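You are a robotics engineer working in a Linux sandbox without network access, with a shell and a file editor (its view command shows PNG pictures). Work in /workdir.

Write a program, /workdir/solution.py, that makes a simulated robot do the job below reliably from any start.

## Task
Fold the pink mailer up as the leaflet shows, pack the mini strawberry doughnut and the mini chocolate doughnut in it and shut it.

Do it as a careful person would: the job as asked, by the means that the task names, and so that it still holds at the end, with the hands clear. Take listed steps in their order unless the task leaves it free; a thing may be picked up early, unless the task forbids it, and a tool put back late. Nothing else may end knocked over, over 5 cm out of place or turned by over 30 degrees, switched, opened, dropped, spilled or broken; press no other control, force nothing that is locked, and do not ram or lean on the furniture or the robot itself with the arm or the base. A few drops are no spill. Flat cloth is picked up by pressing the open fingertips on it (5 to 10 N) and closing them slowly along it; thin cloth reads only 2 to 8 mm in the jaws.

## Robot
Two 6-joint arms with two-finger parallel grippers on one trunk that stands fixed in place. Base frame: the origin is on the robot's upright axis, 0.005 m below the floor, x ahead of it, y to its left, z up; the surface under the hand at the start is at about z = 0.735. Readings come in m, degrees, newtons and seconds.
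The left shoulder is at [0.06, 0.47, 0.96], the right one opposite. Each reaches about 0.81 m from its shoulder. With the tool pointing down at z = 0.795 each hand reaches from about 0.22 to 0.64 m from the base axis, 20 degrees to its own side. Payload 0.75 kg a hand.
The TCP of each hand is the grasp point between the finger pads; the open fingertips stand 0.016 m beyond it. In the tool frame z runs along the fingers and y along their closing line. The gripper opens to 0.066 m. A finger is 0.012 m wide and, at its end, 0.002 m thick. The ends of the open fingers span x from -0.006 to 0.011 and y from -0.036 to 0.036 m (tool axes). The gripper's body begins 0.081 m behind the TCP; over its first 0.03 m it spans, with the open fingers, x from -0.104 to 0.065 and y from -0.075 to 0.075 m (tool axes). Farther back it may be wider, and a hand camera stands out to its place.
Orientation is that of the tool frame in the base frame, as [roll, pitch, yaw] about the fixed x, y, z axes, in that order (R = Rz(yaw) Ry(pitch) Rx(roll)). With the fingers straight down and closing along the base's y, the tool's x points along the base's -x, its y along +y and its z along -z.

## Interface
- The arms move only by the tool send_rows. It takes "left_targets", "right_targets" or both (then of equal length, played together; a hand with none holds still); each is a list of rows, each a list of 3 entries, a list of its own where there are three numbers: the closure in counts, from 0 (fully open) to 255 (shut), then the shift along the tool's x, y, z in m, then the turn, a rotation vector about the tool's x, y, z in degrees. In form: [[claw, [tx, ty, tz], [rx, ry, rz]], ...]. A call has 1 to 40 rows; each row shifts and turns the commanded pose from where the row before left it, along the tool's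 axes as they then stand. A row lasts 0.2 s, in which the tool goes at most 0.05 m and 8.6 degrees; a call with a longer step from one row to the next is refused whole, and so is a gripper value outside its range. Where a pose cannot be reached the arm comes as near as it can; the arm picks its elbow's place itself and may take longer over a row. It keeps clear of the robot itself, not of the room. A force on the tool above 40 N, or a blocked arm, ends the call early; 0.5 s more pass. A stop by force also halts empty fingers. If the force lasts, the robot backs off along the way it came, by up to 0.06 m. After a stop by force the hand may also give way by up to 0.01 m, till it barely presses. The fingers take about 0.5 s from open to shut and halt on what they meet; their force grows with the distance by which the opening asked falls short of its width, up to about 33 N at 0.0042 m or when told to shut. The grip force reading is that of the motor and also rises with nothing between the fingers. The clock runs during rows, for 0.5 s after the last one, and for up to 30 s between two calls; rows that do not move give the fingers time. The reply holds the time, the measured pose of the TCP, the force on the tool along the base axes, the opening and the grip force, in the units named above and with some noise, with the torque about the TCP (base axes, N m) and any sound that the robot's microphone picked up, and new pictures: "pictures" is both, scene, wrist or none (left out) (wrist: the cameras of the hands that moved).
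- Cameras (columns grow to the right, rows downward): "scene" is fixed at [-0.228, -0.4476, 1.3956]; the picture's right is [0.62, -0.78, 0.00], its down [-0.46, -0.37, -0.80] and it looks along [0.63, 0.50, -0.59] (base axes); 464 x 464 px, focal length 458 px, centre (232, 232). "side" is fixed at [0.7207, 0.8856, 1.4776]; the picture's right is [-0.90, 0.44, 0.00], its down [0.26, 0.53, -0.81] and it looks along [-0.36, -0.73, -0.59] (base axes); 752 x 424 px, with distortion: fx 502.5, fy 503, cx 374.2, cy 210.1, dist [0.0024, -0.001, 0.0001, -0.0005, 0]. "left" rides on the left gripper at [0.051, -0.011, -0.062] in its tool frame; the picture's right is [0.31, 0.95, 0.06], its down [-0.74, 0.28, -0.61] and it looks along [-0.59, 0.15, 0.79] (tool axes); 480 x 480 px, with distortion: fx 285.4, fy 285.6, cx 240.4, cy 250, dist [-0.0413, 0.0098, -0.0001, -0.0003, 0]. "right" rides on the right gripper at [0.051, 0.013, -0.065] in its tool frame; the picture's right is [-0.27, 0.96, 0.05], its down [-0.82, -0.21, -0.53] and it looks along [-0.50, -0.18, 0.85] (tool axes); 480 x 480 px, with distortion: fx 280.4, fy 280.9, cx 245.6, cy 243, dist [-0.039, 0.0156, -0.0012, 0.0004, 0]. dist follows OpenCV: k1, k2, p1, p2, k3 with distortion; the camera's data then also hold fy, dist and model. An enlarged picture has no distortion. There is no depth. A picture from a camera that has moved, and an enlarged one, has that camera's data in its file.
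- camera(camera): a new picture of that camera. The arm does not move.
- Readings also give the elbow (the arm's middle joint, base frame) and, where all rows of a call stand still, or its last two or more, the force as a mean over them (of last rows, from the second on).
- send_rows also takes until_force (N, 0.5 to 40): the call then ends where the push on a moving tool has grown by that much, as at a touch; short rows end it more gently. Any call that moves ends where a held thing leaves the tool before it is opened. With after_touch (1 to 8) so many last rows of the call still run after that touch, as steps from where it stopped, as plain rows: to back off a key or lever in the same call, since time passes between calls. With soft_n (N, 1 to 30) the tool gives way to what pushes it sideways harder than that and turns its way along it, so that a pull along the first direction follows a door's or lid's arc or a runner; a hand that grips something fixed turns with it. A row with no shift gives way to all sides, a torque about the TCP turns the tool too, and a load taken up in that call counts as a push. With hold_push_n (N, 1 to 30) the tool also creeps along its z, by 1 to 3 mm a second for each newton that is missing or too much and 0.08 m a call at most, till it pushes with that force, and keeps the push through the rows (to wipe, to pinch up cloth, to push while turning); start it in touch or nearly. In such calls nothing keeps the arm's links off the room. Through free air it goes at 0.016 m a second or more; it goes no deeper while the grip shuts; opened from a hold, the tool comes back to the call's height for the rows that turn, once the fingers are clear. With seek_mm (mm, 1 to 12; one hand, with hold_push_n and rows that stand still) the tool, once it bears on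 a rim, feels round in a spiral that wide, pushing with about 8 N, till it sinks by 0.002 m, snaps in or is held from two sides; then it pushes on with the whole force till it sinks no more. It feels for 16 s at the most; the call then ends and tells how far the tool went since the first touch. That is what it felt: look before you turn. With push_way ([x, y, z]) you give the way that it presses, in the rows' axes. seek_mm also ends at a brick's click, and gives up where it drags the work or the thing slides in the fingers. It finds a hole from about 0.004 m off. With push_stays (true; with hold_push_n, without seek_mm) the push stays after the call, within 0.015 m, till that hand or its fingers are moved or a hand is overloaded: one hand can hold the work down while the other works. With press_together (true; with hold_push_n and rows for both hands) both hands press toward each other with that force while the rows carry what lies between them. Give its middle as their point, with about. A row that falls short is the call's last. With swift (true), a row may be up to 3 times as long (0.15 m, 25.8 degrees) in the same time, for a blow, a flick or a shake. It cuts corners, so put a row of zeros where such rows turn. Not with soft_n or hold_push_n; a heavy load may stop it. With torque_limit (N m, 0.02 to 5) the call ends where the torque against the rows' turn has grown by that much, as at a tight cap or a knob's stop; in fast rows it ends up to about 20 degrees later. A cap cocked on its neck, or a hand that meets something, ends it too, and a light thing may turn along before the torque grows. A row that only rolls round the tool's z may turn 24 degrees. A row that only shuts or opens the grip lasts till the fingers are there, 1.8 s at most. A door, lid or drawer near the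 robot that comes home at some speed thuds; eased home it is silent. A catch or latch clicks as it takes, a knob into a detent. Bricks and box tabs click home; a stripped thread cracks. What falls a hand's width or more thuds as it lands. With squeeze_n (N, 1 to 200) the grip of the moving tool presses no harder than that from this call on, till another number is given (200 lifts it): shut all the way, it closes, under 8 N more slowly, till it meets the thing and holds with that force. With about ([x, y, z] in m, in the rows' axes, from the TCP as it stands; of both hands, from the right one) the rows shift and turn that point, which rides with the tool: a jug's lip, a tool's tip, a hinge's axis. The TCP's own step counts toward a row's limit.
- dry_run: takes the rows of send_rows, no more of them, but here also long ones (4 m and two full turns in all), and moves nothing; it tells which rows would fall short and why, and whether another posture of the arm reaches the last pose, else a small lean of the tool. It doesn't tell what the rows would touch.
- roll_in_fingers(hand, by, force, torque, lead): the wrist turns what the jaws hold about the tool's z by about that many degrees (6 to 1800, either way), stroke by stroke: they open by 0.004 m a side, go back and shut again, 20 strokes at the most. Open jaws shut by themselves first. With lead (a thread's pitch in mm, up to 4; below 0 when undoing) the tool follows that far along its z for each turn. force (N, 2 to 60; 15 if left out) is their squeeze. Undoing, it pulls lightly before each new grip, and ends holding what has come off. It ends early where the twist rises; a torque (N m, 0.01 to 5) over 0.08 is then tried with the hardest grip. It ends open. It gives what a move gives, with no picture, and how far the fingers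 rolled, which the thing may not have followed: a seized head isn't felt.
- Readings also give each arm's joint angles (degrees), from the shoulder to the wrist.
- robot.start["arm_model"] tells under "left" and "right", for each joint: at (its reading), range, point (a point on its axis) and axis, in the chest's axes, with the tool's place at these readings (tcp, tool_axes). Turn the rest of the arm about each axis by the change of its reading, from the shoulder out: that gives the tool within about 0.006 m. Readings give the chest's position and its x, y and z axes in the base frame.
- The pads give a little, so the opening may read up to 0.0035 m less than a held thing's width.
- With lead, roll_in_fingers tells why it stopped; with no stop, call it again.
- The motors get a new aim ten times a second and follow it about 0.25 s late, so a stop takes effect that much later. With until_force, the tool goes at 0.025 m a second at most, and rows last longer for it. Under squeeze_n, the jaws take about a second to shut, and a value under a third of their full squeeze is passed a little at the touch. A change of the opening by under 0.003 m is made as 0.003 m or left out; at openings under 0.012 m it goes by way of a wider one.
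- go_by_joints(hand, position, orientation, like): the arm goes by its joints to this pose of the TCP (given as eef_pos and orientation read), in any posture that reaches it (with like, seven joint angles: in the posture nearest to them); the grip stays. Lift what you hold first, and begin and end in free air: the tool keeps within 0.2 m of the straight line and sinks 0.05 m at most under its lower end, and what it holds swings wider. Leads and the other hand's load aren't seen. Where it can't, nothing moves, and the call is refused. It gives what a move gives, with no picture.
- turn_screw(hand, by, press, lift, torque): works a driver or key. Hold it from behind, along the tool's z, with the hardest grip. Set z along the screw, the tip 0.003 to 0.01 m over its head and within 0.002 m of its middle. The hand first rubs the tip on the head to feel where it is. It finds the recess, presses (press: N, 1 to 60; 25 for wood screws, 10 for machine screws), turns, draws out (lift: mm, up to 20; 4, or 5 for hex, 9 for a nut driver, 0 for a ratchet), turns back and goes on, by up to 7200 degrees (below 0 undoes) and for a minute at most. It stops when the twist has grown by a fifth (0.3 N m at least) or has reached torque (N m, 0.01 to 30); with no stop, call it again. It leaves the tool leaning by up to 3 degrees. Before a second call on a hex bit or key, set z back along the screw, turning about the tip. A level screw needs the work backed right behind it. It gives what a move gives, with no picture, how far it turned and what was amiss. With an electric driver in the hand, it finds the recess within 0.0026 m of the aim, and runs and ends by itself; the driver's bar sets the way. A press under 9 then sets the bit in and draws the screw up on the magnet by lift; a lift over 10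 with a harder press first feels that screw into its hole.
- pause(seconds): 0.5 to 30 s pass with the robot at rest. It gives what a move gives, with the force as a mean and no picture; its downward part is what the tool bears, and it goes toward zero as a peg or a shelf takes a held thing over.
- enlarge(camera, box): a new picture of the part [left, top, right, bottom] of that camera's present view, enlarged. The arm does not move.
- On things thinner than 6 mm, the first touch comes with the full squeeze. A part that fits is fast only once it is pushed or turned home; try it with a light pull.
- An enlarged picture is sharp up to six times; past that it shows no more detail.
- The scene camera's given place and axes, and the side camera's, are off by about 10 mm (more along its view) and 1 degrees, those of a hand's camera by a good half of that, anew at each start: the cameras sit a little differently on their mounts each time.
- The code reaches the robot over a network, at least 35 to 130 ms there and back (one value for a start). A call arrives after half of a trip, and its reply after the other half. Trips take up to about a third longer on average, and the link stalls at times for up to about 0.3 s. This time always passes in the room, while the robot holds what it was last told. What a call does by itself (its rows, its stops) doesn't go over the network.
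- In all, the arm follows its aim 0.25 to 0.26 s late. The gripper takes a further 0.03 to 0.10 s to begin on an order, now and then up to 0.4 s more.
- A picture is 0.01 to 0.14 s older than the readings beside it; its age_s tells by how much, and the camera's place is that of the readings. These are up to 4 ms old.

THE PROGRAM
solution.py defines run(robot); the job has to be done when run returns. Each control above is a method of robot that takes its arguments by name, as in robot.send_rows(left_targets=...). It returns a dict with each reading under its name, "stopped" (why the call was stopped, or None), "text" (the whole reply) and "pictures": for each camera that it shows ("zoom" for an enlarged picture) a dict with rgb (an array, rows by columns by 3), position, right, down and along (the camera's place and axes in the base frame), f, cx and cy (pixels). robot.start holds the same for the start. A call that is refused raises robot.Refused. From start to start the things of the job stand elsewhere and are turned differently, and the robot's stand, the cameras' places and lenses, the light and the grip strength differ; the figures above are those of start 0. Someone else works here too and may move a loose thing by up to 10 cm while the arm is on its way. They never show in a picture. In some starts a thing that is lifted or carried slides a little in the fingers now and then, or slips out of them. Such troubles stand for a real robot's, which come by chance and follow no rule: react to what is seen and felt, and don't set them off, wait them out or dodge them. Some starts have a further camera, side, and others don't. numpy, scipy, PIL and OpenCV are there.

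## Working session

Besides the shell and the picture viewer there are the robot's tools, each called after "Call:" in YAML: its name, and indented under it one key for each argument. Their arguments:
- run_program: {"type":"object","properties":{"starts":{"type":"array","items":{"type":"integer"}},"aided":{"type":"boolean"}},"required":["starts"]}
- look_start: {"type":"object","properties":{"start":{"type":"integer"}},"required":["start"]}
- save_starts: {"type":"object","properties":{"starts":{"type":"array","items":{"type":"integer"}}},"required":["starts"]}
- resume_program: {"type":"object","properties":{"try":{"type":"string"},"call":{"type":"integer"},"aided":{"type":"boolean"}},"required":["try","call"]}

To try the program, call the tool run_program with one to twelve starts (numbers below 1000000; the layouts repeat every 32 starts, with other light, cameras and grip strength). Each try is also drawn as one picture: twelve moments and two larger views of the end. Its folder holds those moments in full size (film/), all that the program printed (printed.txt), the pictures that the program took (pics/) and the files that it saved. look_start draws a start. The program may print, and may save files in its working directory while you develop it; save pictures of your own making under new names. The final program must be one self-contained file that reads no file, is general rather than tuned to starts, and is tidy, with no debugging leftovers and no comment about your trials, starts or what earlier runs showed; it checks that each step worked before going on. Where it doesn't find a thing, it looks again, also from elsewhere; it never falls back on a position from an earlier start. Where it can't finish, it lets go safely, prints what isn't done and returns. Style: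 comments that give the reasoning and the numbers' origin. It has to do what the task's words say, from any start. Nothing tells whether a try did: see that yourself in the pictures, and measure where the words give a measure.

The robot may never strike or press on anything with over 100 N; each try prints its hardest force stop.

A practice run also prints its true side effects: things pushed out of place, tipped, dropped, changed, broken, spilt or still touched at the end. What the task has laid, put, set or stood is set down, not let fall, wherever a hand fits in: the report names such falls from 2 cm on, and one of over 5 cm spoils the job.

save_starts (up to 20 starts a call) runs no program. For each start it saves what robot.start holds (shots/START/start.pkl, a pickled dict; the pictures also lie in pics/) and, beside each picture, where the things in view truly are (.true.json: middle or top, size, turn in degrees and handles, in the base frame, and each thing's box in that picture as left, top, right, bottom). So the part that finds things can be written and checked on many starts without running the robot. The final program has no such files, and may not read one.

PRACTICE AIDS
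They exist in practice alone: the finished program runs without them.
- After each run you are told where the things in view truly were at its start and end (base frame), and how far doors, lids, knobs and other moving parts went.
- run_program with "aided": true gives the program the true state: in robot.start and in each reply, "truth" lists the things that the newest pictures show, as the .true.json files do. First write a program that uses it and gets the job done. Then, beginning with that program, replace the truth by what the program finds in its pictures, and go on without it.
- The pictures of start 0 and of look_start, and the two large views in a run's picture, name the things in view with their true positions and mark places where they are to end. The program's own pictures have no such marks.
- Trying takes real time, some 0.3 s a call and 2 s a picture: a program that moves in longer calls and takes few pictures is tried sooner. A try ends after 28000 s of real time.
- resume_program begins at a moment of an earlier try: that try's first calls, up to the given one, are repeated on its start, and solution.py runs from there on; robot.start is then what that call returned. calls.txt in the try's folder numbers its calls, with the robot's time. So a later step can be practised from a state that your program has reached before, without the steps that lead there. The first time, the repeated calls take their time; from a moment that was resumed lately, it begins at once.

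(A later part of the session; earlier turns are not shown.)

```bash
cd /workdir && cat dev/hooks.py dev/env.py dev/v.py dev/plan32.py dev/mock.py dev/sub.py
```

```text
# ================= DEV HOOKS
import pickle, traceback, copy
np.set_printoptions(suppress=True,linewidth=200,precision=1,legacy='1.25')
TN={'front wall':'front','back wall':'back','lid':'lid','tuck flap':'flap'}
for _a,_s in(('left',1),('right',-1)):
    for _c,_d in(('front ear','front ear'),('back ear','back ear'),('outer wall','outer'),('wall top','top'),('inner wall','inner'),('lid wing','wing')): TN[_a+' '+_c]=(_d,_s)
def short(k): return k if isinstance(k,str) else 'LR'[k[1]<0]+{'front ear':'fe','back ear':'be','outer':'o','top':'t','inner':'i','wing':'w'}[k[0]]
_out=[]
def log(*a):
    if not _out: _out.append(open('log.txt','w'))
    print(*a,file=_out[0],flush=True)
def print(*a,**k):
    import builtins
    builtins.print(*a,**k) if k else log('PRINT',*a)
HBOX={'rail':((-27,23),(-75,75),(-127,-97)),'cam':((42,63),(-22,22),(-97,-77)),'brk':((-106,-62),(-25,25),(-160,-110)),'body':((-37,33),(-35,35),(-236,-127))}
def hand_cloud(w):
    P=[];N=[]
    for s in range(10,98,6):
        for a in(-1,0,1):
            for b in(-1,1):
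                for t in(0,1): P.append((a*(5+.27*s),b*(w/2+t*min(2+.37*s,28)),-s)); N.append('fing%d'%s)
    for n,B in HBOX.items():
        g=np.stack(np.meshgrid(*[np.linspace(a,b,2+int(abs(b-a)/10)) for a,b in B]),-1).reshape(-1,3); P+=list(g); N+=[n]*len(g)
    return np.array(P,float),np.array(N)
def card_dist(m,P):
    out={}
    for n,T in m.panel_poses().items():
        L=T.inverse()(P); O=np.array(PANELS[n].outline,float); A=O[None]; D=np.roll(O,-1,0)[None]-A; d=L[:,None,:2]-A
        t=np.clip((d*D).sum(2)/(D*D).sum(2),0,1); e=np.linalg.norm(d-t[...,None]*D,axis=2).min(1)
        with np.errstate(all='ignore'): ins=(((d[...,1]<0)!=(d[...,1]<D[...,1]))&(d[...,0]<D[...,0]*d[...,1]/D[...,1])).sum(1)%2==1
        out[n]=np.hypot(e*~ins,L[:,2]-1.35)
    return out
class Proxy:
    def __init__(s,robot,n=0): s.r=robot; s.n=n; s.start=robot.start; s.Refused=robot.Refused; s.T={}; s.fresh=set(); s.take(robot.start)
    def take(s,r):
        for t in r.get('truth') or []: s.T[t['name']]=t; s.fresh.add(t['name'])
    def __getattr__(s,k):
        f=getattr(s.r,k)
        def g(**kw):
            r=f(**kw); s.n+=1
            if k in('send_rows','go_by_joints'): s.fresh=set()
            if r.get('pictures'): s.take(r)
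            ex=[l for l in r['text'].split('\n') if l and not l.startswith(('t:','left_','right_','chest','left joints','right joints','stops so far'))] if k=='send_rows' else []
            if ex: log('  >>#%d'%s.n,' / '.join(ex)[:200])
            return r
        return g
def true_state(px,m):
    T=px.T; b=T['pink mailer']; A=[(0,0)];B=[b['centre'][:2]]
    for n,k in TN.items():
        t=T.get('pink mailer '+n)
        if t and 'pink mailer '+n in px.fresh: m.angles[k]=t['now']
    z=Mailer((0,0,0,0)); z.angles=m.angles; PP=z.panel_poses(); A=[];B=[]
    for n,k in TN.items():
        if 'pink mailer '+n in px.fresh and (isinstance(k,str) or k[0] in('outer','top','inner')): A.append(PP[k]((*PANELS[k].pivot,1.35))[:2]); B.append(T['pink mailer '+n]['pivot'][:2])
    if 'pink mailer' in px.fresh: A.append((0,0)); B.append(b['centre'][:2])
    A=np.array(A);B=np.array(B)*1e3; y0=b['yaw']+90
    x=least_squares(lambda x:np.r_[(A@turn(Z,x[2])[:2,:2].T+x[:2]-B).ravel(),(x[2]-y0)*('pink mailer' in px.fresh)],[*m.place[:2],y0]).x
    m.place[[0,1,3]]=x
def fmt(m,px=None,prev=None):
    return '(%.1f %.1f %.1f)'%tuple(m.place[[0,1,3]])+(' tilt%d'%px.T['pink mailer']['tilt'] if px and px.T['pink mailer']['tilt'] else '')+' '+' '.join('%s=%.0f'%(short(k),v) for k,v in m.angles.items() if abs(v-(prev[k] if prev else 0))>=1.5)
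def cp(m): n=Mailer(m.place); n.angles=dict(m.angles); return n
def pack_view(v): return (v.arm.side,v.raw)
class Dev:
    """mixin: logs truth beside vision, saves views"""
    RESCUE=True; QUIET=False
    def mock(s): return s.rig.robot.mock
    def aided(s): return not s.mock() and bool(s.rig.robot.T)
    def truth(s):
        px=s.rig.robot
        if not hasattr(s,'tm'): s.tm=Mailer(s.mailer.place); s.shown=dict.fromkeys(PANELS,0.); s.gauge=None
        for c in s.fixed:
            if sum('pink' in n for n in px.fresh)<17: px.camera(camera=c)
        if sum('pink' in n for n in px.fresh)>=3: true_state(px,s.tm)
        if s.gauge is None: s.gauge=(s.mailer.place.copy(),s.tm.place.copy())
        m=cp(s.tm); G=frame_at(s.gauge[0])*frame_at(s.gauge[1]).inverse(); m.place=vec(*G(m.place[:3]),m.place[3]+s.gauge[0][3]-s.gauge[1][3]); return m
    def note(s,tag,*hands,zoom=None):
        if s.mock(): return
        px=s.rig.robot; H=['e%s w%.1f'%((h.measured().p-h.pose().p).round(),h.width()) for h in hands]
        if not s.aided() or s.QUIET: return log(' %s#%d'%(tag,px.n),*H)
        m=s.truth(); log(' %s#%d'%(tag,px.n),*H,'|',fmt(m,px,s.shown))
        s.shown.update({k:v for k,v in m.angles.items() if abs(v-s.shown[k])>=1.5})
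        if zoom: s.zoom(*([] if zoom==1 else zoom))
    def zoom(s,cams=('scene','side'),at=(0,0,60),hw=190):
        for cn in cams:
            if cn not in s.fixed or s.mock(): continue
            cam=s.fixed[cn]; d=s.mailer.frame()(at)/1e3-cam['position']; z=d@cam['along']
            c=np.array([d@cam['right']/z*cam['f']+cam['cx'],d@cam['down']/z*cam['f']+cam['cy']]); w=hw/1e3/z*cam['f']; H,W=cam['rgb'].shape[:2]
            s.rig.robot.enlarge(camera=cn,box=[max(0,c[0]-w),max(0,c[1]-w),min(W,c[0]+w),min(H,c[1]+w)])
    def picture(s,arm):
        r={**s.rig.reading,**s.rig.robot.camera(camera=arm.name)}; v=View(arm,r); s.taken.append((arm.side,r)); return v
    def dump(s,kind,**kw):
        arms={k:dict(a.__dict__,now=tuple(a.now)) for k,a in s.rig.arms.items()}; L=s.rig.leaflet
        pickle.dump(dict(kw,arms=arms,views=s.taken,leaflet=L and L.__dict__,result=s.mailer and s.mailer.__dict__,at_work=[a.side for a in s.at_work]),open('%s_%04d.pkl'%(kind,s.rig.robot.n),'wb')); s.taken=[]
    def find_and_calibrate(s,*a):
        try: r=super().find_and_calibrate(*a)
        finally: s.dump('cal')
        L=s.rig.leaflet; log('cal',s.mailer.place,'leaflet',L and (L.p.round(),np.degrees(np.arctan2(L.r[1,0],L.r[0,0])).round()))
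        if s.aided(): s.truth()
        return r
    def look_at_doughnut(s,near):
        d=super().look_at_doughnut(near); s.dump('nut',near=near,found=d and tuple(d)); log('nut',near[:2].round(),d and np.r_[d.p[:2],d.yaw].round()); return d
    def nut_truth(s):
        G=frame_at(s.gauge[0])*frame_at(s.gauge[1]).inverse(); px=s.rig.robot
        return [G((1e3*t['centre'][0],1e3*t['centre'][1],s.mailer.place[2])) for n,t in px.T.items() if 'dough' in n]
    def doughnut_under(s,hand,near):
        if s.mock(): return Doughnut(near,0)
        d=super().doughnut_under(hand,near); s.dump('under',near=near,found=d and tuple(d)); log('under',d and (d.p-near)[:2])
        if s.aided() and s.RESCUE and min(np.linalg.norm(p-near) for p in s.nut_truth())<6: return Doughnut(near,0)
        return d
    def look_inside(s,side):
        if s.mock(): return s.packed+[Doughnut(s.mailer.frame()((0,37*side,0)),0)]
        r=super().look_inside(side); F=s.mailer.frame().inverse(); T=[p for p in s.nut_truth() if (abs(F(p))[:2]<(47,90)).all()] if s.aided() else []
        s.dump('inside',found=[tuple(d) for d in r],nuts=T); log('inside',*[F(d.p)[:2].round() for d in r],'true',*[F(p)[:2].round() for p in T])
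        return [Doughnut(p,0) for p in T] if s.aided() and s.RESCUE else r
    def choose_place(s):
        super().choose_place(); log('place',s.place[1],'side',s.side,'table',s.table_sides[0],'flat',s.flat_place()[0].round())
    def see(s,*unsure,**kw):
        if s.mock():
            for a in s.rig.arms.values():
                if a not in s.at_work: s.watch(a)
            return
        import sys; tag=sys._getframe(1+(sys._getframe(1).f_code.co_name=='see_unmoved')).f_code.co_name; px=s.rig.robot; prior=cp(s.mailer); s.taken=[]; err=None
        try: super().see(*unsure,**kw)
        except Trouble as e: err=e
        t=s.truth() if s.aided() else None; fresh=[k for n,k in TN.items() if 'pink mailer '+n in px.fresh]
        s.dump('see',prior=prior.__dict__,unsure=unsure,kw=kw,truth=t and t.__dict__,fresh=fresh,tag=tag)
        if t:
            d=(s.mailer.place-t.place)[[0,1,3]]; da={k:s.mailer.angles[k]-t.angles[k] for k in fresh}
            log('%s#%d %.2f'%(tag,px.n,refit.share),fmt(t,px,s.shown),'ERR',d if abs(d).max()>1.2 else '',*['%s%+.0f'%(short(k),v) for k,v in da.items() if abs(v)>(4 if k[0] not in('top','inner') else 15)])
            s.shown.update({k:v for k,v in t.angles.items() if abs(v-s.shown[k])>=1.5})
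            if s.RESCUE:
                if err or abs(d).max()>3: s.mailer.place[:]=t.place; log('  RESCUED')
                s.mailer.angles.update({k:t.angles[k] for k,v in da.items() if abs(v)>4}); return
        else: log('%s#%d %.2f'%(tag,px.n,refit.share),fmt(s.mailer,None,getattr(s,'shown',None)),*['%s=%.0f'%(short(k),s.mailer.angles[k]) for k in unsure if 0]); s.shown=dict(s.mailer.angles)
        if err: raise err
    def save(s,name):
        px=s.rig.robot
        if s.mock(): return
        d=dict(s.__dict__,taken=[],at_work=[a.side for a in s.at_work]); d['rig']=({k:dict(a.__dict__,now=tuple(a.now)) for k,a in s.rig.arms.items()},s.rig.leaflet and s.rig.leaflet.__dict__)
        for k in('mailer','tm'):
            if k in d: d[k]=d[k].__dict__
        if 'doughnuts' in d: d['doughnuts']=[tuple(x) for x in d['doughnuts']]
        pickle.dump((d,px.n,px.T),open(name+'.pkl','wb')); log('SAVED',name,px.n)
def make_job(robot,state=None):
    mock=type(robot).__name__=='Mock'; px=robot if mock else Proxy(robot); px.mock=mock
    s=type('J',(Dev,Plan),{})(px); s.taken=[]
    if state:
        d,px.n,px.T=pickle.load(open('/workdir/runs/'+state+'.pkl','rb')); px.fresh=set(); arms,L=d.pop('rig'); s.rig.leaflet=L and Pose(**L)
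        for k,a in arms.items(): s.rig.arms[k].__dict__.update(a,now=Step(*a['now']))
        for k in('mailer','tm'):
            if k in d: m=Mailer((0,0,0,0)); m.__dict__.update(d[k]); d[k]=m
        if 'doughnuts' in d: d['doughnuts']=[Doughnut(*x) for x in d['doughnuts']]
        d['at_work']={s.rig.arms[k] for k in d['at_work']}; s.__dict__.update(d)
    else: s.fixed={k:v for k,v in robot.start['pictures'].items() if k in('scene','side')}
    if not mock or not robot.check: return s
    play=s.rig.play; last={a:a.now.q for a in s.rig.arms.values()}
    def checked(paths,**kw):
        import sys
        f=sys._getframe(1); free=f.f_code.co_name!='move'
        while f.f_code.co_name in('move','travel','shift','checked_sync','approach','watch','withdraw','see'): f=f.f_back
        tag='%s:%d'%(f.f_code.co_name,f.f_lineno); bad={}
        def worst(k,v,info):
            if k not in bad or v<bad[k][0]: bad[k]=(v,info)
        for arm,path in paths.items():
            o=s.rig.arms[-arm.side]; ob=o.tip(o.now.q).inverse()
            for st in path[::-2]:
                P,N=hand_cloud(st.width); W=arm.tip(st.q)(P); z=W[:,2]-s.mailer.place[2]; z[:36]=99
                if z.min()<4: worst('table',z.min(),N[z.argmin()])
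                d=np.maximum(W[:,0]-168,W[:,2]-833)
                if d.min()<15: worst('platform',d.min(),N[d.argmin()])
                if abs(st.q[4])<.2: worst('singular',abs(np.degrees(st.q[4])),'')
                k=P[:,2]<(-20 if free else -70); k&=free|~np.char.startswith(N,'fing')
                for n,d in card_dist(s.mailer,W[k]).items():
                    if d.min()<6 and (free or short(n) in('lid','flap','Lw','Rw')): worst('card',d.min(),short(n)+'/'+N[k][d.argmin()])
                L=ob(W)
                for n,B in HBOX.items():
                    B=np.array(B); d=np.maximum(B[:,0]-L,L-B[:,1]).max(1)
                    if d.min()<8 and o not in paths: worst('hands',d.min(),N[d.argmin()]+'/'+n)
        for arm,path in paths.items(): last[arm]=path[-1].q
        for k,(v,i) in bad.items(): log('!!',tag,arm.name,k,'%.0f'%v,i)
        if not kw.pop('dry',0): return play(paths,**kw)
    s.rig.play=checked
    return s
def dev_run(fn,robot,state=None):
    try: fn(make_job(robot,state))
    except Exception as e: log(' < '.join('%s:%d'%(f.name,f.lineno) for f in traceback.extract_tb(e.__traceback__)[:0:-1]),repr(e))
import sys,glob,pickle,time,json
for f in sorted(glob.glob('/workdir/src/[a-y]_*.py')): exec(compile(open(f).read(),f,'exec'))
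np.set_printoptions(suppress=True,linewidth=200,precision=2)
def draw(m,v,sc=1,inner=True):
    im=cv2.resize(np.clip(v.rgb*1.2,0,255).astype('u1'),None,fx=sc,fy=sc); e=expected_edges(m,v,inner); f=find_edges(v,e,2)
    for p,k in zip(e.pixel,f): cv2.circle(im,tuple(((p+.5)*sc).astype(int).tolist()),1,(0,255,0) if np.isfinite(k) else (0,80,255),-1)
    return im
def show(ims,cols=4,size=None,out='/workdir/pics/m.png'):
    if size: ims=[cv2.resize(i,(size,size*i.shape[0]//i.shape[1]),interpolation=cv2.INTER_AREA) for i in ims]
    ims=list(ims)+[ims[0]*0]*(-len(ims)%cols); cv2.imwrite(out,np.vstack([np.hstack(ims[i:i+cols]) for i in range(0,len(ims),cols)])[...,::-1])
def load_cal(run,verbose=False):
    D=pickle.load(open(f'/workdir/runs/{run}/cal.pkl','rb')); A={1:Arm('left',D['start']),-1:Arm('right',D['start'])}
    V={k:[View(A[s],r) for s,r in D[k]] for k in('survey','cal','nut')}; T={t['name']:t for k in V for s,r in D[k] for t in r['truth']}
    m=find_blank(V['survey'],730); M={}; S=[]
    for v in V['survey']+V['cal']:
        mm=fit(m,[v],unknowns(v.nudge,15,15,15,4,4,4),(45,35,25,15,8,4,3)); s=support(m,[v]); S.append('%d/%.0f'%(len(mm[v].panel),100*s))
        if s>.7: M.update(mm)
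        v.nudge[:]=0
    calibrate(m,M)
    if verbose:
        print(run,m.place,T['pink mailer']['centre'],T['pink mailer']['foot_top_z'],*S); print(np.array([1.48*np.median(abs(misfit(m,v,e))) for v,e in M.items()]).round(1))
        for a in A.values(): print(np.degrees(a.q_error),a.base_error,a.camera_error)
    return m,V,T,A
def mk_mailer(d):
    if d is None: return None
    m=Mailer(d['place']); m.angles=dict(d['angles']); return m
def load(path):
    D=pickle.load(open(path if path[0]=='/' else '/workdir/runs/'+path+'.pkl','rb')); A={}
    for k,a in D['arms'].items(): A[k]=Arm.__new__(Arm); A[k].__dict__.update(a,now=Step(*a['now']))
    D['arms']=A; D['raw']=D['views']; D['views']=[View(A[s],r) for s,r in D['views']]
    for k in('prior','truth','result'): D[k]=mk_mailer(D.get(k))
    return D
exec(open('/workdir/dev/env.py').read())
# v.py run which(truth/result/prior/none) n n n
run=sorted(glob.glob('/workdir/runs/%s*'%sys.argv[1]))[-1]; ims=[]
for n in sys.argv[3:]:
    D=load(glob.glob('%s/*_%04d.pkl'%(run,int(n)))[0])
    for v in D['views'][:2]:
        im=draw(D[sys.argv[2]],v) if sys.argv[2]!='none' else np.clip(v.rgb*1.2,0,255).astype('u1'); cv2.putText(im,n,(5,25),0,.8,(255,255,0),2); ims.append(im)
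show(ims,min(len(ims),4 if len(ims)!=6 else 3),400 if len(ims)>2 else 480)
exec(open('/workdir/dev/mock.py').read())
import builtins
def log(*a):
    t=' '.join(map(str,a)).replace('PRINT Trying again:','!')[:48]
    if t not in ev: ev.append(t)
D=pickle.load(open('/workdir/dev/lay2.pkl','rb')); R={1:-394,2:-385,5:-389,9:-445}
for s in ([int(a) for a in sys.argv[1:]] or range(32)):
    place,L,nuts,top=D[s]; j=mock_job(place,s,check=False); j.rig.leaflet=Pose(**L); j.table_sides=(R.get(s,-400),R.get(s,-400)+800); ev=[]
    j.find_and_calibrate=lambda st:None; j.find_doughnuts=lambda n,o=None:[Doughnut(*x) for x in nuts]
    j.look_at_doughnut=lambda p:min(j.doughnuts,key=lambda d:np.linalg.norm(d.p-p))
    pa=j.put_aside; j.put_aside=lambda d,sp:(pa(d,sp),ev.append('%s>%s'%(d.p[:2].round(),j.doughnuts[-1].p[:2])))
    sl=j.slide_to; j.slide_to=lambda p:(ev.append('slide%s'%(p-j.mailer.place)[[0,1,3]].round()),sl(p))
    j.get_bearings()
    bad=try_steps(j,[j.set_out,j.raise_walls,j.fold_ears,j.roll_sides,j.finish_box,j.pack_doughnuts,j.fold_wings,j.close])
    builtins.print(s,re.sub(r'table.*flat \S+','',' '.join(ev)).replace('. ',' ').replace('.]',']').replace('  ',' ').replace('[ ','['),*['\n    '+b[-150:] for b in bad[:1]])
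exec(open('/workdir/dev/env.py').read()); exec(compile(open('/workdir/dev/hooks.py').read(),'hooks','exec')); _out.append(sys.stdout)
class Mock:
    Refused=RuntimeError
    def __init__(s,start=12,check=True): s.start=pickle.load(open(f'/workdir/shots/{start}/start.pkl','rb')); s.check=check; s.rows=0
    def send_rows(s,**kw):
        for k in('left_targets','right_targets'):
            for r in kw.get(k,[]):
                s.rows+=1
                if np.linalg.norm(r[1])>.05 or np.linalg.norm(r[2])>8.6: raise RuntimeError('long row %s'%r)
        return s.start
    def go_by_joints(s,**kw): return s.start
def where(e): return '<'.join('%s:%d'%(f.name,f.lineno) for f in traceback.extract_tb(e.__traceback__)[:0:-1] if 'g_job' in f.filename or 'f_bench' in f.filename or 'h_' in f.filename)+' '+str(e)
def mock_job(place,start=12,check=True):
    j=make_job(Mock(start,check)); j.mailer=Mailer(place)
    for a in j.rig.arms.values(): j.watch(a)
    return j
def steps(j,s):
    A=j.mailer.angles; F=j.mailer.frame
    return [lambda:j.fold_wall('front',s,137),lambda:j.fold_wall('back',s,137),lambda:A.update(back=68),
      *[lambda w=w,k=k:j.fold_ear(w,k,156) for k in(s,-s) for w in('back','front')],lambda:j.roll_side(-s),lambda:j.roll_side(s),lambda:(j.square_up(s,90),j.seat_tabs(s)),
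      lambda:j.pack(Doughnut(F()((120,280,0)),20),38),lambda:j.pack(Doughnut(F()((120,-280,0)),40),-28),lambda:j.fold_wing(s,163),lambda:j.fold_wing(-s,163),lambda:(j.fold_flap(s),j.shut_lid(s))]
def try_steps(j,S):
    bad=[]
    for f in S:
        try: f()
        except (Trouble,RuntimeError) as e:
            bad.append(where(e)); j.at_work.clear(); r=j.rig.robot.send_rows; j.rig.robot.send_rows=lambda **k:j.rig.robot.start; o=_out[0]; _out[0]=open('/dev/null','w')
            for a in j.rig.arms.values(): j.watch(a)
            j.rig.robot.send_rows=r; _out[0]=o
    return bad
Hand.measured=Hand.pose; Hand.width=lambda s:max(s.arm.now.width,50 if sys._getframe(1).f_code.co_name!='travel' else 0)
def sub(f,*pairs):
    p='/workdir/'+f; s=open(p).read()
    for a,b in zip(pairs[::2],pairs[1::2]):
        if s.count(a)!=1: print('!!!! count',s.count(a),a[:70]); continue
        s=s.replace(a,b)
    open(p,'w').write(s)
def cut(f,a,b,new):
    p='/workdir/'+f; s=open(p).read(); i=s.index(a); k=s.index(b,i+1) if b else len(s); open(p,'w').write(s[:i]+new+s[k:])
```

```bash
cd /workdir && for s in 0 14 29; do echo "== $s"; dev/lg 067 $s | cut -c1-200; done
```

```text
== 0
cal [351.7 -68.5 736.3 -33.7] leaflet (array([670., 71., 736]), -6.0)
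nut [314 -296] [311 -308 324]
nut [598 72] [588 75 207]
SAVED found 102
set_out#106 0.98 (351.6 -68.6 -33.8) ERR 
place 0.0 side -1 table -508.0 flat 310.0
nut [311 -308] [311 -308 324]
under [-1 0]
 picked#119 e[-1 -0 -2] w0.0 | (351.6 -68.5 -33.7) 
PRINT a doughnut has been missed or has slipped out
achieve#128 0.98 (351.6 -68.6 -33.8) ERR 
nut [366 -352] [364 -364 324]
nut [598 72] [588 75 207]
nut [588 75] [588 75 210]
under [-2 1]
 picked#175 e[2 -3 2] w55.4 | (351.7 -68.6 -33.8) 
nut [540 160] [539 162 201]
slide#196 0.97 (351.6 -68.6 -33.8) ERR 
 slid#207 e[-1 1 -1] w0.0 e[-2 2 -1] w0.0 | (338.8 -5.8 -10.6) 
slide_to#223 0.96 (339.4 -4.6 -10.6) ERR 
slide#231 0.97 (339.4 -4.6 -10.6) ERR 
 slid#242 e[-0 1 -1] w0.0 e[-2 2 -1] w0.0 | (325.4 -0.8 -4.8) 
slide_to#258 0.96 (325.5 0.0 -4.8) ERR 
nut [364 -364] [365 -364 324]
under [-2 0]
 picked#271 e[-1 -1 -1] w51.8 | (325.4 0.0 -4.8) 
nut [430 -360] [434 -360 324]
set_out#294 0.98 (325.4 0.0 -4.8) ERR 
SAVED out 294
hold_floor#301 0.94 (325.4 -0.0 -4.8) ERR 
scoop_wall#314 0.96 (325.5 0.2 -4.7) Rbe=28 ERR 
 gripped#324 e[2 3 -2] w2.2 e[1 -1 -1] w0.0 | (325.8 4.2 -3.8) back=67 Rbe=1
 free#332 e[2 3 -2] w2.2 | (325.3 4.1 -3.6) 
 up#335 e[0 1 -2] w2.2 | (322.7 6.2 -3.0) back=100
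 dragged#340 e[-1 -0 -2] w2.2 | (348.8 7.5 1.9) 
 down#343 e[1 -0 1] w2.2 | (356.0 9.0 0.1) tilt2 back=54
bring_to#356 0.96 (356.4 8.9 0.3) Rbe=11 ERR 
hold_floor#363 0.85 (356.5 9.0 0.2) back=49 ERR 
scoop_wall#376 0.86 (356.5 9.8 -0.1) Rfe=28 ERR 
 gripped#386 e[2 3 -3] w2.8 e[2 0 -1] w0.0 | (358.9 10.4 1.8) front=64 Rfe=6
 free#394 e[-0 2 -2] w2.8 | (358.8 10.8 1.2) 
 peak#398 e[2 0 1] w2.6 | (359.0 11.5 0.7) front=135 Rfe=-0
 down#401 e[0 1 -1] w2.6 | (357.2 11.4 0.3) front=80 back=48 Rfe=8
fold_wall#412 0.89 (357.4 11.0 0.3) Rfe=10 ERR Rfe-7
 peak#422 e[-0 1 0] w2.0 | (358.2 10.5 0.3) front=77 back=137 Lbe=-3 Rbe=-4
 down#425 e[2 -0 1] w2.2 | (363.1 12.0 -0.8) tilt5 back=70 Lbe=-1 Rbe=3
fold_wall#436 0.93 (359.5 11.6 0.1) Rbe=7 ERR 
SAVED walls 436
hold_front#444 0.90 (359.2 11.8 -0.0) front=87 ERR 
fold_ear#462 0.88 (359.1 12.0 -0.2) back=64 Rbe=90 ERR 
fold_ear#480 0.89 (359.3 12.0 -0.4) Rfe=92 ERR [-1.3 -0.9 0.4]
hold_front#489 0.95 (359.4 12.1 -0.4) ERR 
hold_front#497 0.87 (360.7 12.7 -0.1) ERR 
fold_ear#515 0.88 (360.5 12.4 0.3) back=62 Lbe=92 ERR 
fold_ear#533 0.77 (363.3 10.6 -1.4) Lfe=98 ERR Lfe-11 Rbe-4
SAVED ears 533
 rolled#543 e[2 2 -0] w38.0 | (362.6 8.6 -0.9) Lfe=94 Lo=90 Lt=99 Li=60
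 >>#545 stopped in row 8 (left hand): the held thing left the tool; the commanded pose is now the measured one
 pinch#550 e[0 -1 1] w8.3 | (362.2 9.4 -0.8) Lfe=90 Lbe=90 Lt=79 Li=101
 >>#551 heard: click
 tilt#553 e[5 1 3] w15.0 | (364.6 8.7 -1.8) tilt1 Lt=82 Li=98
roll_side#563 0.77 (362.9 8.8 -0.4) ERR Lfe+9
hold_front#572 0.88 (362.0 10.4 -0.6) ERR 
hold_front#580 0.88 (361.2 10.4 -1.0) ERR Lo-6
 rolled#590 e[3 1 2] w38.4 | (363.8 13.4 -0.6) front=89 Ro=90 Rt=100 Ri=58
 >>#592 stopped in row 7 (right hand): the held thing left the tool; the commanded pose is now the measured one
 pinch#597 e[2 -3 2] w8.2 | (363.7 12.7 -0.5) Rfe=90 Rt=79 Ri=101
 >>#598 heard: click
 tilt#600 e[4 -0 4] w14.4 | (365.2 13.6 -0.3) tilt1 Rt=82 Ri=98
roll_side#610 0.82 (363.7 12.8 -1.0) tilt1 Ri=97 ERR [-0 3 0.3] Ro-21
SAVED rolls 610
 squared#618 e[-1 4 -6] w0.0 | (357.2 9.6 -4.2) tilt5 front=91 back=77
square_up#635 0.86 (361.4 11.5 -0.4) ERR Ro-6
hold_front#643 0.68 (357.2 13.4 -1.3) tilt3 ERR [1.7 3.1 0.7] front-5 Lo-7
 RESCUED
 squared#651 e[-2 2 -4] w0.0 | (349.8 10.6 -5.0) tilt5 Rw=3
square_up#668 0.74 (349.9 14.2 -1.9) Rw=1 ERR [3.7 -0.4 0.1]
 RESCUED
seat_tabs#675 0.74 (354.1 13.2 -2.1) tilt1 back=90 Rt=95 Ri=84 ERR [0.3 -2.6 0] Rt-17
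 seated#681 e[-1 0 -3] w45.6 e[0 0 -3] w45.6 | (355.9 12.3 -3.2) Lt=92 Li=88
seat_tabs#697 0.69 (355.7 12.4 -3.1) ERR 
SAVED box 697
nut [539 162] [539 162 201]
under [-2 0]
 picked#710 e[1 1 -2] w51.5 | (355.7 12.4 -3.1) 
 in#718 e[0 -1 1] w51.4 | (355.3 12.4 -3.0) 
pack#727 0.70 (352.4 12.5 -3.5) ERR 
inside [-1 36] true [0 37]
nut [434 -360] [434 -360 324]
under [-1 -1]
 picked#745 e[-1 -1 -1] w51.8 | (352.4 12.4 -3.5) 
 in#752 e[-0 -0 3] w51.8 | (351.6 12.4 -3.4) 
pack#761 0.69 (348.4 12.2 -3.2) ERR 
inside [-1 36] [0 -30] true [1 37] [0 -29]
save:1954 < exp:2002 PicklingError("Can't pickle <class '<run_path>.Doughnut'>: import of module '<run_path>' failed")
== 14
PRINT Looking again: the flat blank is not seen well enough
PRINT Looking again: the flat blank is not seen well enough
cal [276.9 -197.1 730.6 -4.8] leaflet (array([575., -198., 731]), -12.0)
nut [470 -436] [464 -445 222]
nut [494 36] [483 37 249]
SAVED found 265
set_out#269 0.89 (276.9 -197.2 -4.8) ERR 
place -30.0 side 1 table -412.0 flat 277.0
nut [483 37] [484 36 249]
under [-3 1]
 picked#282 e[1 -3 2] w58.0 | (276.9 -197.2 -4.8) 
 >>#283 stopped in row 4 (left hand): the held thing left the tool; the commanded pose is now the measured one
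 >>#285 stopped in row 4 (left hand): the held thing left the tool; the commanded pose is now the measured one
nut [580 150] [566 153 270]
slide#306 0.90 (276.9 -197.2 -4.8) ERR 
 slid#317 e[-1 0 -1] w0.0 e[-0 2 -2] w0.0 | (282.8 -48.9 -1.7) 
slide_to#333 0.91 (282.8 -47.9 -1.7) ERR 
set_out#341 0.89 (282.8 -47.9 -1.7) ERR 
SAVED out 341
hold_floor#348 0.87 (282.6 -48.1 -1.7) ERR 
scoop_wall#361 0.82 (282.8 -48.8 -2.0) Lbe=28 ERR front-5 Lbe-8
 >>#368 stopped in row 23 (left hand): the held thing left the tool; the commanded pose is now the measured one
 gripped#372 e[1 3 -5] w3.1 e[0 -2 -1] w0.0 | (277.5 -55.8 -4.2) back=64 Lbe=4
 free#380 e[-1 1 -5] w3.4 | (271.8 -56.6 -4.8) tilt1 back=61
 up#383 e[2 1 -2] w4.0 | (268.5 -58.1 -5.0) tilt1 back=91 Lbe=6 Lw=4
 dragged#388 e[-1 1 -4] w1.9 | (336.7 -35.8 -8.4) back=99 Lbe=8 Lw=2
 down#391 e[1 0 -1] w1.9 | (358.8 -44.6 1.4) tilt2 back=53 Lbe=0
bring_to#404 0.92 (359.2 -44.8 1.2) Lbe=13 ERR 
hold_floor#413 0.77 (359.2 -44.8 1.2) back=49 ERR 
scoop_wall#426 0.74 (359.5 -45.3 1.5) Lfe=22 ERR 
 gripped#436 e[3 1 -2] w2.5 e[1 -0 -2] w0.0 | (361.6 -45.9 0.0) front=65 Lfe=7
 free#444 e[2 1 -2] w2.5 | (360.9 -46.1 0.5) 
 peak#448 e[2 -0 1] w2.5 | (360.2 -44.9 0.6) front=136 Lfe=-1 Rfe=-2
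 down#451 e[1 -0 -1] w2.5 | (359.1 -45.5 1.7) front=80 back=47 Lfe=8
fold_wall#462 0.86 (359.0 -45.6 1.7) ERR 
 peak#472 e[-0 -0 -1] w1.9 | (354.2 -46.2 2.0) back=136 Lbe=-2 Rbe=-2
 down#475 e[1 -0 -1] w1.9 | (364.7 -46.2 3.2) tilt6 back=70 Lbe=6
fold_wall#486 0.88 (360.2 -45.8 2.2) Lbe=8 ERR 
SAVED walls 486
hold_front#494 0.80 (360.3 -46.8 2.3) front=87 ERR [-0.9 1.2 -0.1]
fold_ear#512 0.79 (360.4 -46.8 2.3) back=65 Lbe=88 ERR 
fold_ear#530 0.81 (360.7 -47.0 2.4) Lfe=95 ERR Lfe-13
hold_front#539 0.83 (360.7 -46.9 2.3) ERR 
hold_front#547 0.86 (359.6 -47.1 1.9) ERR 
fold_ear#565 0.84 (359.9 -46.7 2.0) back=62 Rbe=89 ERR 
fold_ear#583 0.82 (363.8 -43.8 4.4) Rfe=98 ERR Rfe-13
SAVED ears 583
 rolled#593 e[3 3 -0] w38.1 | (362.7 -43.0 4.3) Rfe=93 Ro=90 Rt=99 Ri=59
 >>#595 stopped in row 7 (right hand): the held thing left the tool; the commanded pose is now the measured one
 pinch#600 e[4 -2 8] w8.1 | (363.4 -43.8 3.9) Rfe=90 Rt=78 Ri=102
 >>#601 heard: click
 tilt#603 e[8 0 10] w13.3 | (365.7 -42.7 4.5) tilt1 Rt=94 Ri=86
roll_side#613 0.74 (363.3 -43.7 3.2) tilt1 Rt=92 ERR [1.8 2.4 0.3] front-6 Ro-7
hold_front#622 0.84 (363.6 -46.1 3.7) ERR 
hold_front#630 0.79 (364.0 -45.9 3.8) ERR [-1.1 1.5 -0.1]
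 rolled#640 e[2 2 1] w38.4 | (366.2 -49.1 3.0) front=89 Lfe=92 Lo=90 Lt=99 Li=62
 >>#642 stopped in row 8 (left hand): the held thing left the tool; the commanded pose is now the measured one
 pinch#647 e[-1 -2 0] w8.1 | (364.3 -47.0 3.7) Lfe=90 Lt=80 Li=100
 tilt#650 e[4 -0 4] w15.2 | (367.6 -48.6 2.6) tilt2 Lbe=90 Lt=87 Li=93
roll_side#660 0.82 (365.5 -48.0 3.6) ERR Lfe+6 Lo+6
SAVED rolls 660
 squared#668 e[5 7 -4] w0.0 | (359.4 -45.1 6.2) tilt3 front=91 back=76 Lw=-12 Rt=86 Ri=93
square_up#685 0.86 (364.9 -45.4 3.1) Lw=-0 Lt=84 Li=95 Rt=84 Ri=95 ERR Rfe+9 Ro-8
hold_front#693 0.56 (364.1 -47.1 3.4) tilt3 ERR [0.6 -3.3 -0.2]
 RESCUED
 squared#701 e[1 3 -4] w0.0 | (357.1 -45.3 6.8) tilt5 Lw=3
square_up#718 0.82 (361.6 -47.6 3.1) Lt=83 Li=97 Rt=83 Ri=97 ERR Ro-6
hold_front#726 0.60 (360.2 -50.1 3.1) tilt3 ERR [-0 -2.8 -0.5] Ro-4
 squared#734 e[0 3 -4] w0.0 | (353.0 -48.1 6.5) tilt5 
square_up#751 0.79 (350.9 -50.3 3.7) ERR [4.8 1 0.1]
 RESCUED
seat_tabs#758 0.83 (356.0 -49.3 3.9) tilt1 back=90 Lt=95 Li=84 ERR [-1.4 2 0.1]
 seated#764 e[0 -0 -2] w46.2 e[0 -0 -3] w46.2 | (355.8 -49.0 3.7) lid=-2 Rw=-2 Rt=95 Ri=85
seat_tabs#780 0.80 (355.6 -49.1 3.8) ERR 
SAVED box 780
nut [464 -445] [465 -445 222]
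under [-3 1]
 picked#794 e[1 1 0] w50.5 | (355.6 -49.0 3.8) 
 in#802 e[1 -3 1] w50.5 | (355.6 -49.0 3.7) 
pack#811 0.84 (355.6 -49.1 3.7) ERR 
inside [-1 -38] true [1 -37]
nut [566 153] [566 153 252]
under [-2 0]
 picked#829 e[2 -1 1] w51.2 | (355.6 -49.1 3.8) 
 >>#831 stopped in row 7 (left hand): the held thing left the tool; the commanded pose is now the measured one
PRINT a doughnut has been missed or has slipped out
achieve#843 0.73 (355.6 -49.1 3.7) ERR Lfe-5 Lbe-5 Lt-37 Rfe-6 Rt+28 Ri-18
inside [0 -40] true [0 -36]
nut [534 192] [521 187 240]
nut [521 187] [521 187 243]
under [1 0]
 picked#887 e[1 -3 1] w50.8 | (355.5 -49.1 3.7) 
 >>#889 heard: thud, thud / stopped in row 6 (left hand): the held thing left the tool; the commanded pose is now the measured one
PRINT a doughnut has been missed or has slipped out
achieve#903 0.79 (355.6 -49.1 3.7) ERR Lbe-7 Lt-32 Ri-27
inside [0 -39] true [0 -36]
PRINT a doughnut is not found
achieve#970 0.82 (355.6 -49.1 3.8) ERR Lbe-8 Lt-34
inside [0 -40] true [1 -36]
PRINT a doughnut is not found
achieve#1037 0.82 (355.6 -49.1 3.8) ERR Lo+5 Lt-34 Li+29 Ri-17
inside [1 -39] true [1 -36]
PRINT a doughnut is not found
achieve#1104 0.79 (355.6 -49.1 3.8) ERR Lt-34 Rt+16 Ri-27
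inside [0 -39] true [0 -36]
PRINT a doughnut is not found
achieve#1171 0.71 (355.6 -49.1 3.8) ERR Lt-37 Rfe-5 Rbe-7 Rt+29 Ri-18
inside [0 -40] true [0 -36]
PRINT a doughnut is not found
achieve#1238 0.77 (355.6 -49.1 3.8) ERR Lt-34 Rt+19
inside [0 -40] true [0 -36]
PRINT a doughnut is not found
achieve#1305 0.83 (355.6 -49.1 3.8) ERR Lbe-4 Lt-37 Li+30 Rbe-5
pack_doughnuts:1784 < exp:2002 Trouble('it is not so that both doughnuts are in the box')
== 29
cal [299.6 -148.7 734.9 -4.6] leaflet (array([650., -189., 735]), -6.0)
nut [594 68] [599 63 297]
nut [506 -452] [514 -453 99]
SAVED found 96
set_out#100 0.92 (299.6 -148.7 -4.6) ERR 
place -30.0 side -1 table -396.0 flat 300.0
slide#104 0.90 (299.6 -148.7 -4.6) ERR 
 slid#115 e[-1 1 -1] w0.0 e[-0 3 -1] w0.0 | (302.8 -41.8 -0.9) 
slide_to#131 0.88 (302.9 -41.3 -0.9) ERR 
nut [599 63] [598 64 297]
under [2 -2]
 picked#144 e[3 -3 4] w60.4 | (303.0 -41.3 -0.9) 
nut [520 140] [523 135 324]
set_out#165 0.90 (302.9 -41.3 -0.9) ERR 
SAVED out 165
hold_floor#172 0.79 (302.9 -41.2 -0.9) ERR 
scoop_wall#185 0.77 (303.0 -41.0 -0.7) Rbe=26 ERR 
 gripped#195 e[-3 2 -2] w2.0 e[-1 2 0] w0.0 | (300.9 -41.8 -2.3) back=66 Rbe=6
 free#203 e[-2 2 -2] w2.0 | (300.8 -42.3 -1.9) 
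 up#206 e[-1 1 -0] w2.0 | (300.9 -42.0 -1.3) tilt1 back=99
 dragged#211 e[-1 0 -0] w2.0 | (350.5 -30.9 -0.1) Rbe=7
 down#214 e[1 1 1] w2.0 | (356.2 -30.9 -0.8) back=54
bring_to#227 0.89 (356.4 -30.9 -0.8) Rbe=14 ERR Rbe-11
hold_floor#234 0.90 (356.4 -30.9 -0.8) back=50 ERR 
scoop_wall#247 0.88 (356.2 -30.9 -1.0) Rfe=26 ERR [-0.6 -1.7 0.4] Rfe+4
 gripped#257 e[2 2 -2] w3.0 e[3 1 -0] w0.0 | (359.6 -29.9 1.0) front=64 Rfe=6
 free#265 e[0 1 -2] w2.6 | (359.0 -29.9 0.1) back=49
 peak#269 e[2 0 1] w2.6 | (358.3 -29.9 -0.0) front=135 Rfe=-0
 down#272 e[1 1 0] w2.6 | (357.0 -30.3 -0.5) front=80 Rfe=8
fold_wall#283 0.83 (357.1 -30.2 -0.5) Rfe=10 ERR Rfe-4
 peak#293 e[-0 -0 0] w2.0 | (358.8 -30.1 -1.2) front=78 back=136 Lbe=-3 Rbe=-3
 down#296 e[0 -0 0] w2.0 | (362.9 -29.3 -1.7) tilt5 back=70 Rbe=3
fold_wall#307 0.92 (359.0 -29.6 -0.9) Rbe=7 ERR [1.4 -0.5 0]
SAVED walls 307
hold_front#315 0.86 (360.7 -29.9 -1.1) front=87 ERR 
fold_ear#333 0.86 (360.8 -29.8 -1.3) back=64 Rbe=90 ERR 
fold_ear#351 0.90 (360.8 -29.6 -1.3) Rfe=93 ERR 
hold_front#360 0.87 (360.8 -29.6 -1.3) ERR 
hold_front#368 0.87 (361.3 -29.2 -1.3) ERR 
fold_ear#386 0.84 (361.1 -29.7 -1.0) Lbe=92 ERR 
fold_ear#404 0.77 (364.5 -31.5 -3.0) Lfe=99 ERR 
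SAVED ears 404
 rolled#414 e[2 2 1] w37.0 | (364.9 -32.8 -2.7) Lfe=94 Lo=90 Lt=99 Li=59
 pinch#419 e[4 -2 3] w8.3 | (365.4 -33.1 -3.0) Lfe=90 Lbe=90 Lt=74 Li=106
 >>#420 heard: click
 tilt#422 e[4 2 3] w15.8 | (365.8 -32.7 -3.1) Lt=87 Li=94
roll_side#432 0.72 (365.4 -32.5 -2.7) ERR Lfe+8
hold_front#441 0.84 (364.7 -31.1 -2.2) ERR 
hold_front#449 0.89 (364.6 -30.8 -2.4) ERR Lo-7
 rolled#459 e[2 3 -0] w39.9 | (368.8 -26.7 -1.7) front=89 Ro=90 Rt=100 Ri=60
 pinch#464 e[4 -3 2] w8.3 | (369.1 -26.7 -1.6) Rfe=90 Rt=75 Ri=105
 >>#465 heard: click
 tilt#467 e[2 1 1] w16.5 | (368.6 -27.4 -2.0) Rt=85 Ri=96
roll_side#477 0.80 (368.1 -27.8 -1.9) tilt1 ERR [3.8 3.1 -0.7] Lo-6 Ro-20
 RESCUED
SAVED rolls 477
 squared#485 e[3 4 -3] w0.0 | (362.2 -30.6 -3.8) tilt6 front=91 back=77 Lt=84 Li=96
square_up#502 0.76 (364.1 -29.6 -2.7) ERR 
hold_front#510 0.65 (360.9 -27.0 -3.6) tilt3 ERR [-0.1 3.5 1.1]
 RESCUED
 squared#518 e[1 3 -4] w0.0 | (354.4 -29.1 -6.6) tilt5 Rw=3 Rt=82
square_up#535 0.74 (358.1 -26.7 -3.9) Lt=82 Li=97 Rw=1 ERR 
hold_front#543 0.64 (356.2 -26.6 -3.6) tilt4 ERR [0.4 3.4 1.2] front-5
 RESCUED
 squared#551 e[-8 -2 -4] w0.0 | (350.6 -27.7 -6.3) tilt5 back=90 Ri=97
square_up#568 0.78 (351.4 -26.7 -5.7) ERR [-1.3 -0.1 0.4]
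seat_tabs#575 0.71 (351.9 -27.0 -5.1) tilt1 Rt=95 Ri=84 ERR [-2.6 -4 0.3] Rt-17
 RESCUED
 seated#581 e[0 0 -3] w45.9 e[0 0 -2] w45.5 | (351.9 -27.6 -5.2) Lt=94 Li=85
seat_tabs#597 0.79 (352.2 -27.6 -5.2) ERR 
SAVED box 597
nut [514 -453] [513 -453 96]
under [0 0]
 picked#610 e[-1 -2 -1] w54.1 | (352.0 -27.5 -5.3) 
 in#617 e[-1 -0 1] w53.8 | (349.9 -27.0 -4.8) 
pack#624 0.76 (347.0 -27.3 -5.2) ERR 
inside [2 -41] true [3 -37]
nut [523 135] [523 135 324]
under [1 -1]
 picked#642 e[4 -4 7] w65.7 | (347.0 -27.3 -5.3) 
 >>#643 stopped in row 5 (left hand): the held thing left the tool; the commanded pose is now the measured one
 >>#645 heard: thud, thud
PRINT a doughnut has been missed or has slipped out
achieve#655 0.78 (347.0 -27.3 -5.2) ERR Lo-7 Ro-7
inside [1 -42] true [3 -37]
nut [206 144] None
nut [206 144] None
PRINT a doughnut is not found
achieve#736 0.76 (347.0 -27.3 -5.2) ERR Lo-7 Rt-36
inside [2 -41] true [3 -37]
nut [206 148] None
nut [206 144] None
PRINT a doughnut is not found
achieve#817 0.76 (347.0 -27.3 -5.2) ERR Lo-7 Ro-7
inside [2 -41] true [3 -37]
nut [206 148] None
nut [202 144] None
PRINT a doughnut is not found
achieve#898 0.81 (347.0 -27.3 -5.2) ERR Lfe+4 Lbe+5 Lo-7 Li-27 Ro-7
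inside [2 -42] true [3 -37]
nut [206 148] None
nut [202 140] None
PRINT a doughnut is not found
achieve#979 0.78 (347.0 -27.3 -5.2) ERR Lo-7 Ro-4 Rt-19
inside [2 -42] true [3 -38]
nut [206 144] None
nut [206 140] None
PRINT a doughnut is not found
achieve#1060 0.78 (347.0 -27.3 -5.2) ERR Lbe+5 Lo-7 Li-25 Ro-7
inside [2 -41] true [3 -37]
nut [206 144] None
nut [202 144] None
PRINT a doughnut is not found
achieve#1141 0.79 (347.0 -27.3 -5.2) ERR Lo-7 Li-24 Rbe+5 Rt-37
inside [2 -41] true [3 -37]
nut [206 144] None
nut [202 140] None
PRINT a doughnut is not found
achieve#1222 0.81 (347.0 -27.3 -5.2) ERR [-2.5 -0.4 0.6] Lfe-10 Lbe-6 Lo-7 Ro-7
inside [4 -41] true [5 -37]
nut [210 144] None
nut [202 144] None
PRINT a doughnut is not found
achieve#1303 0.81 (347.0 -27.3 -5.2) ERR Lo-7 Rt-34
pack_doughnuts:1784 < exp:2002 Trouble('it is not so that both doughnuts are in the box')
```

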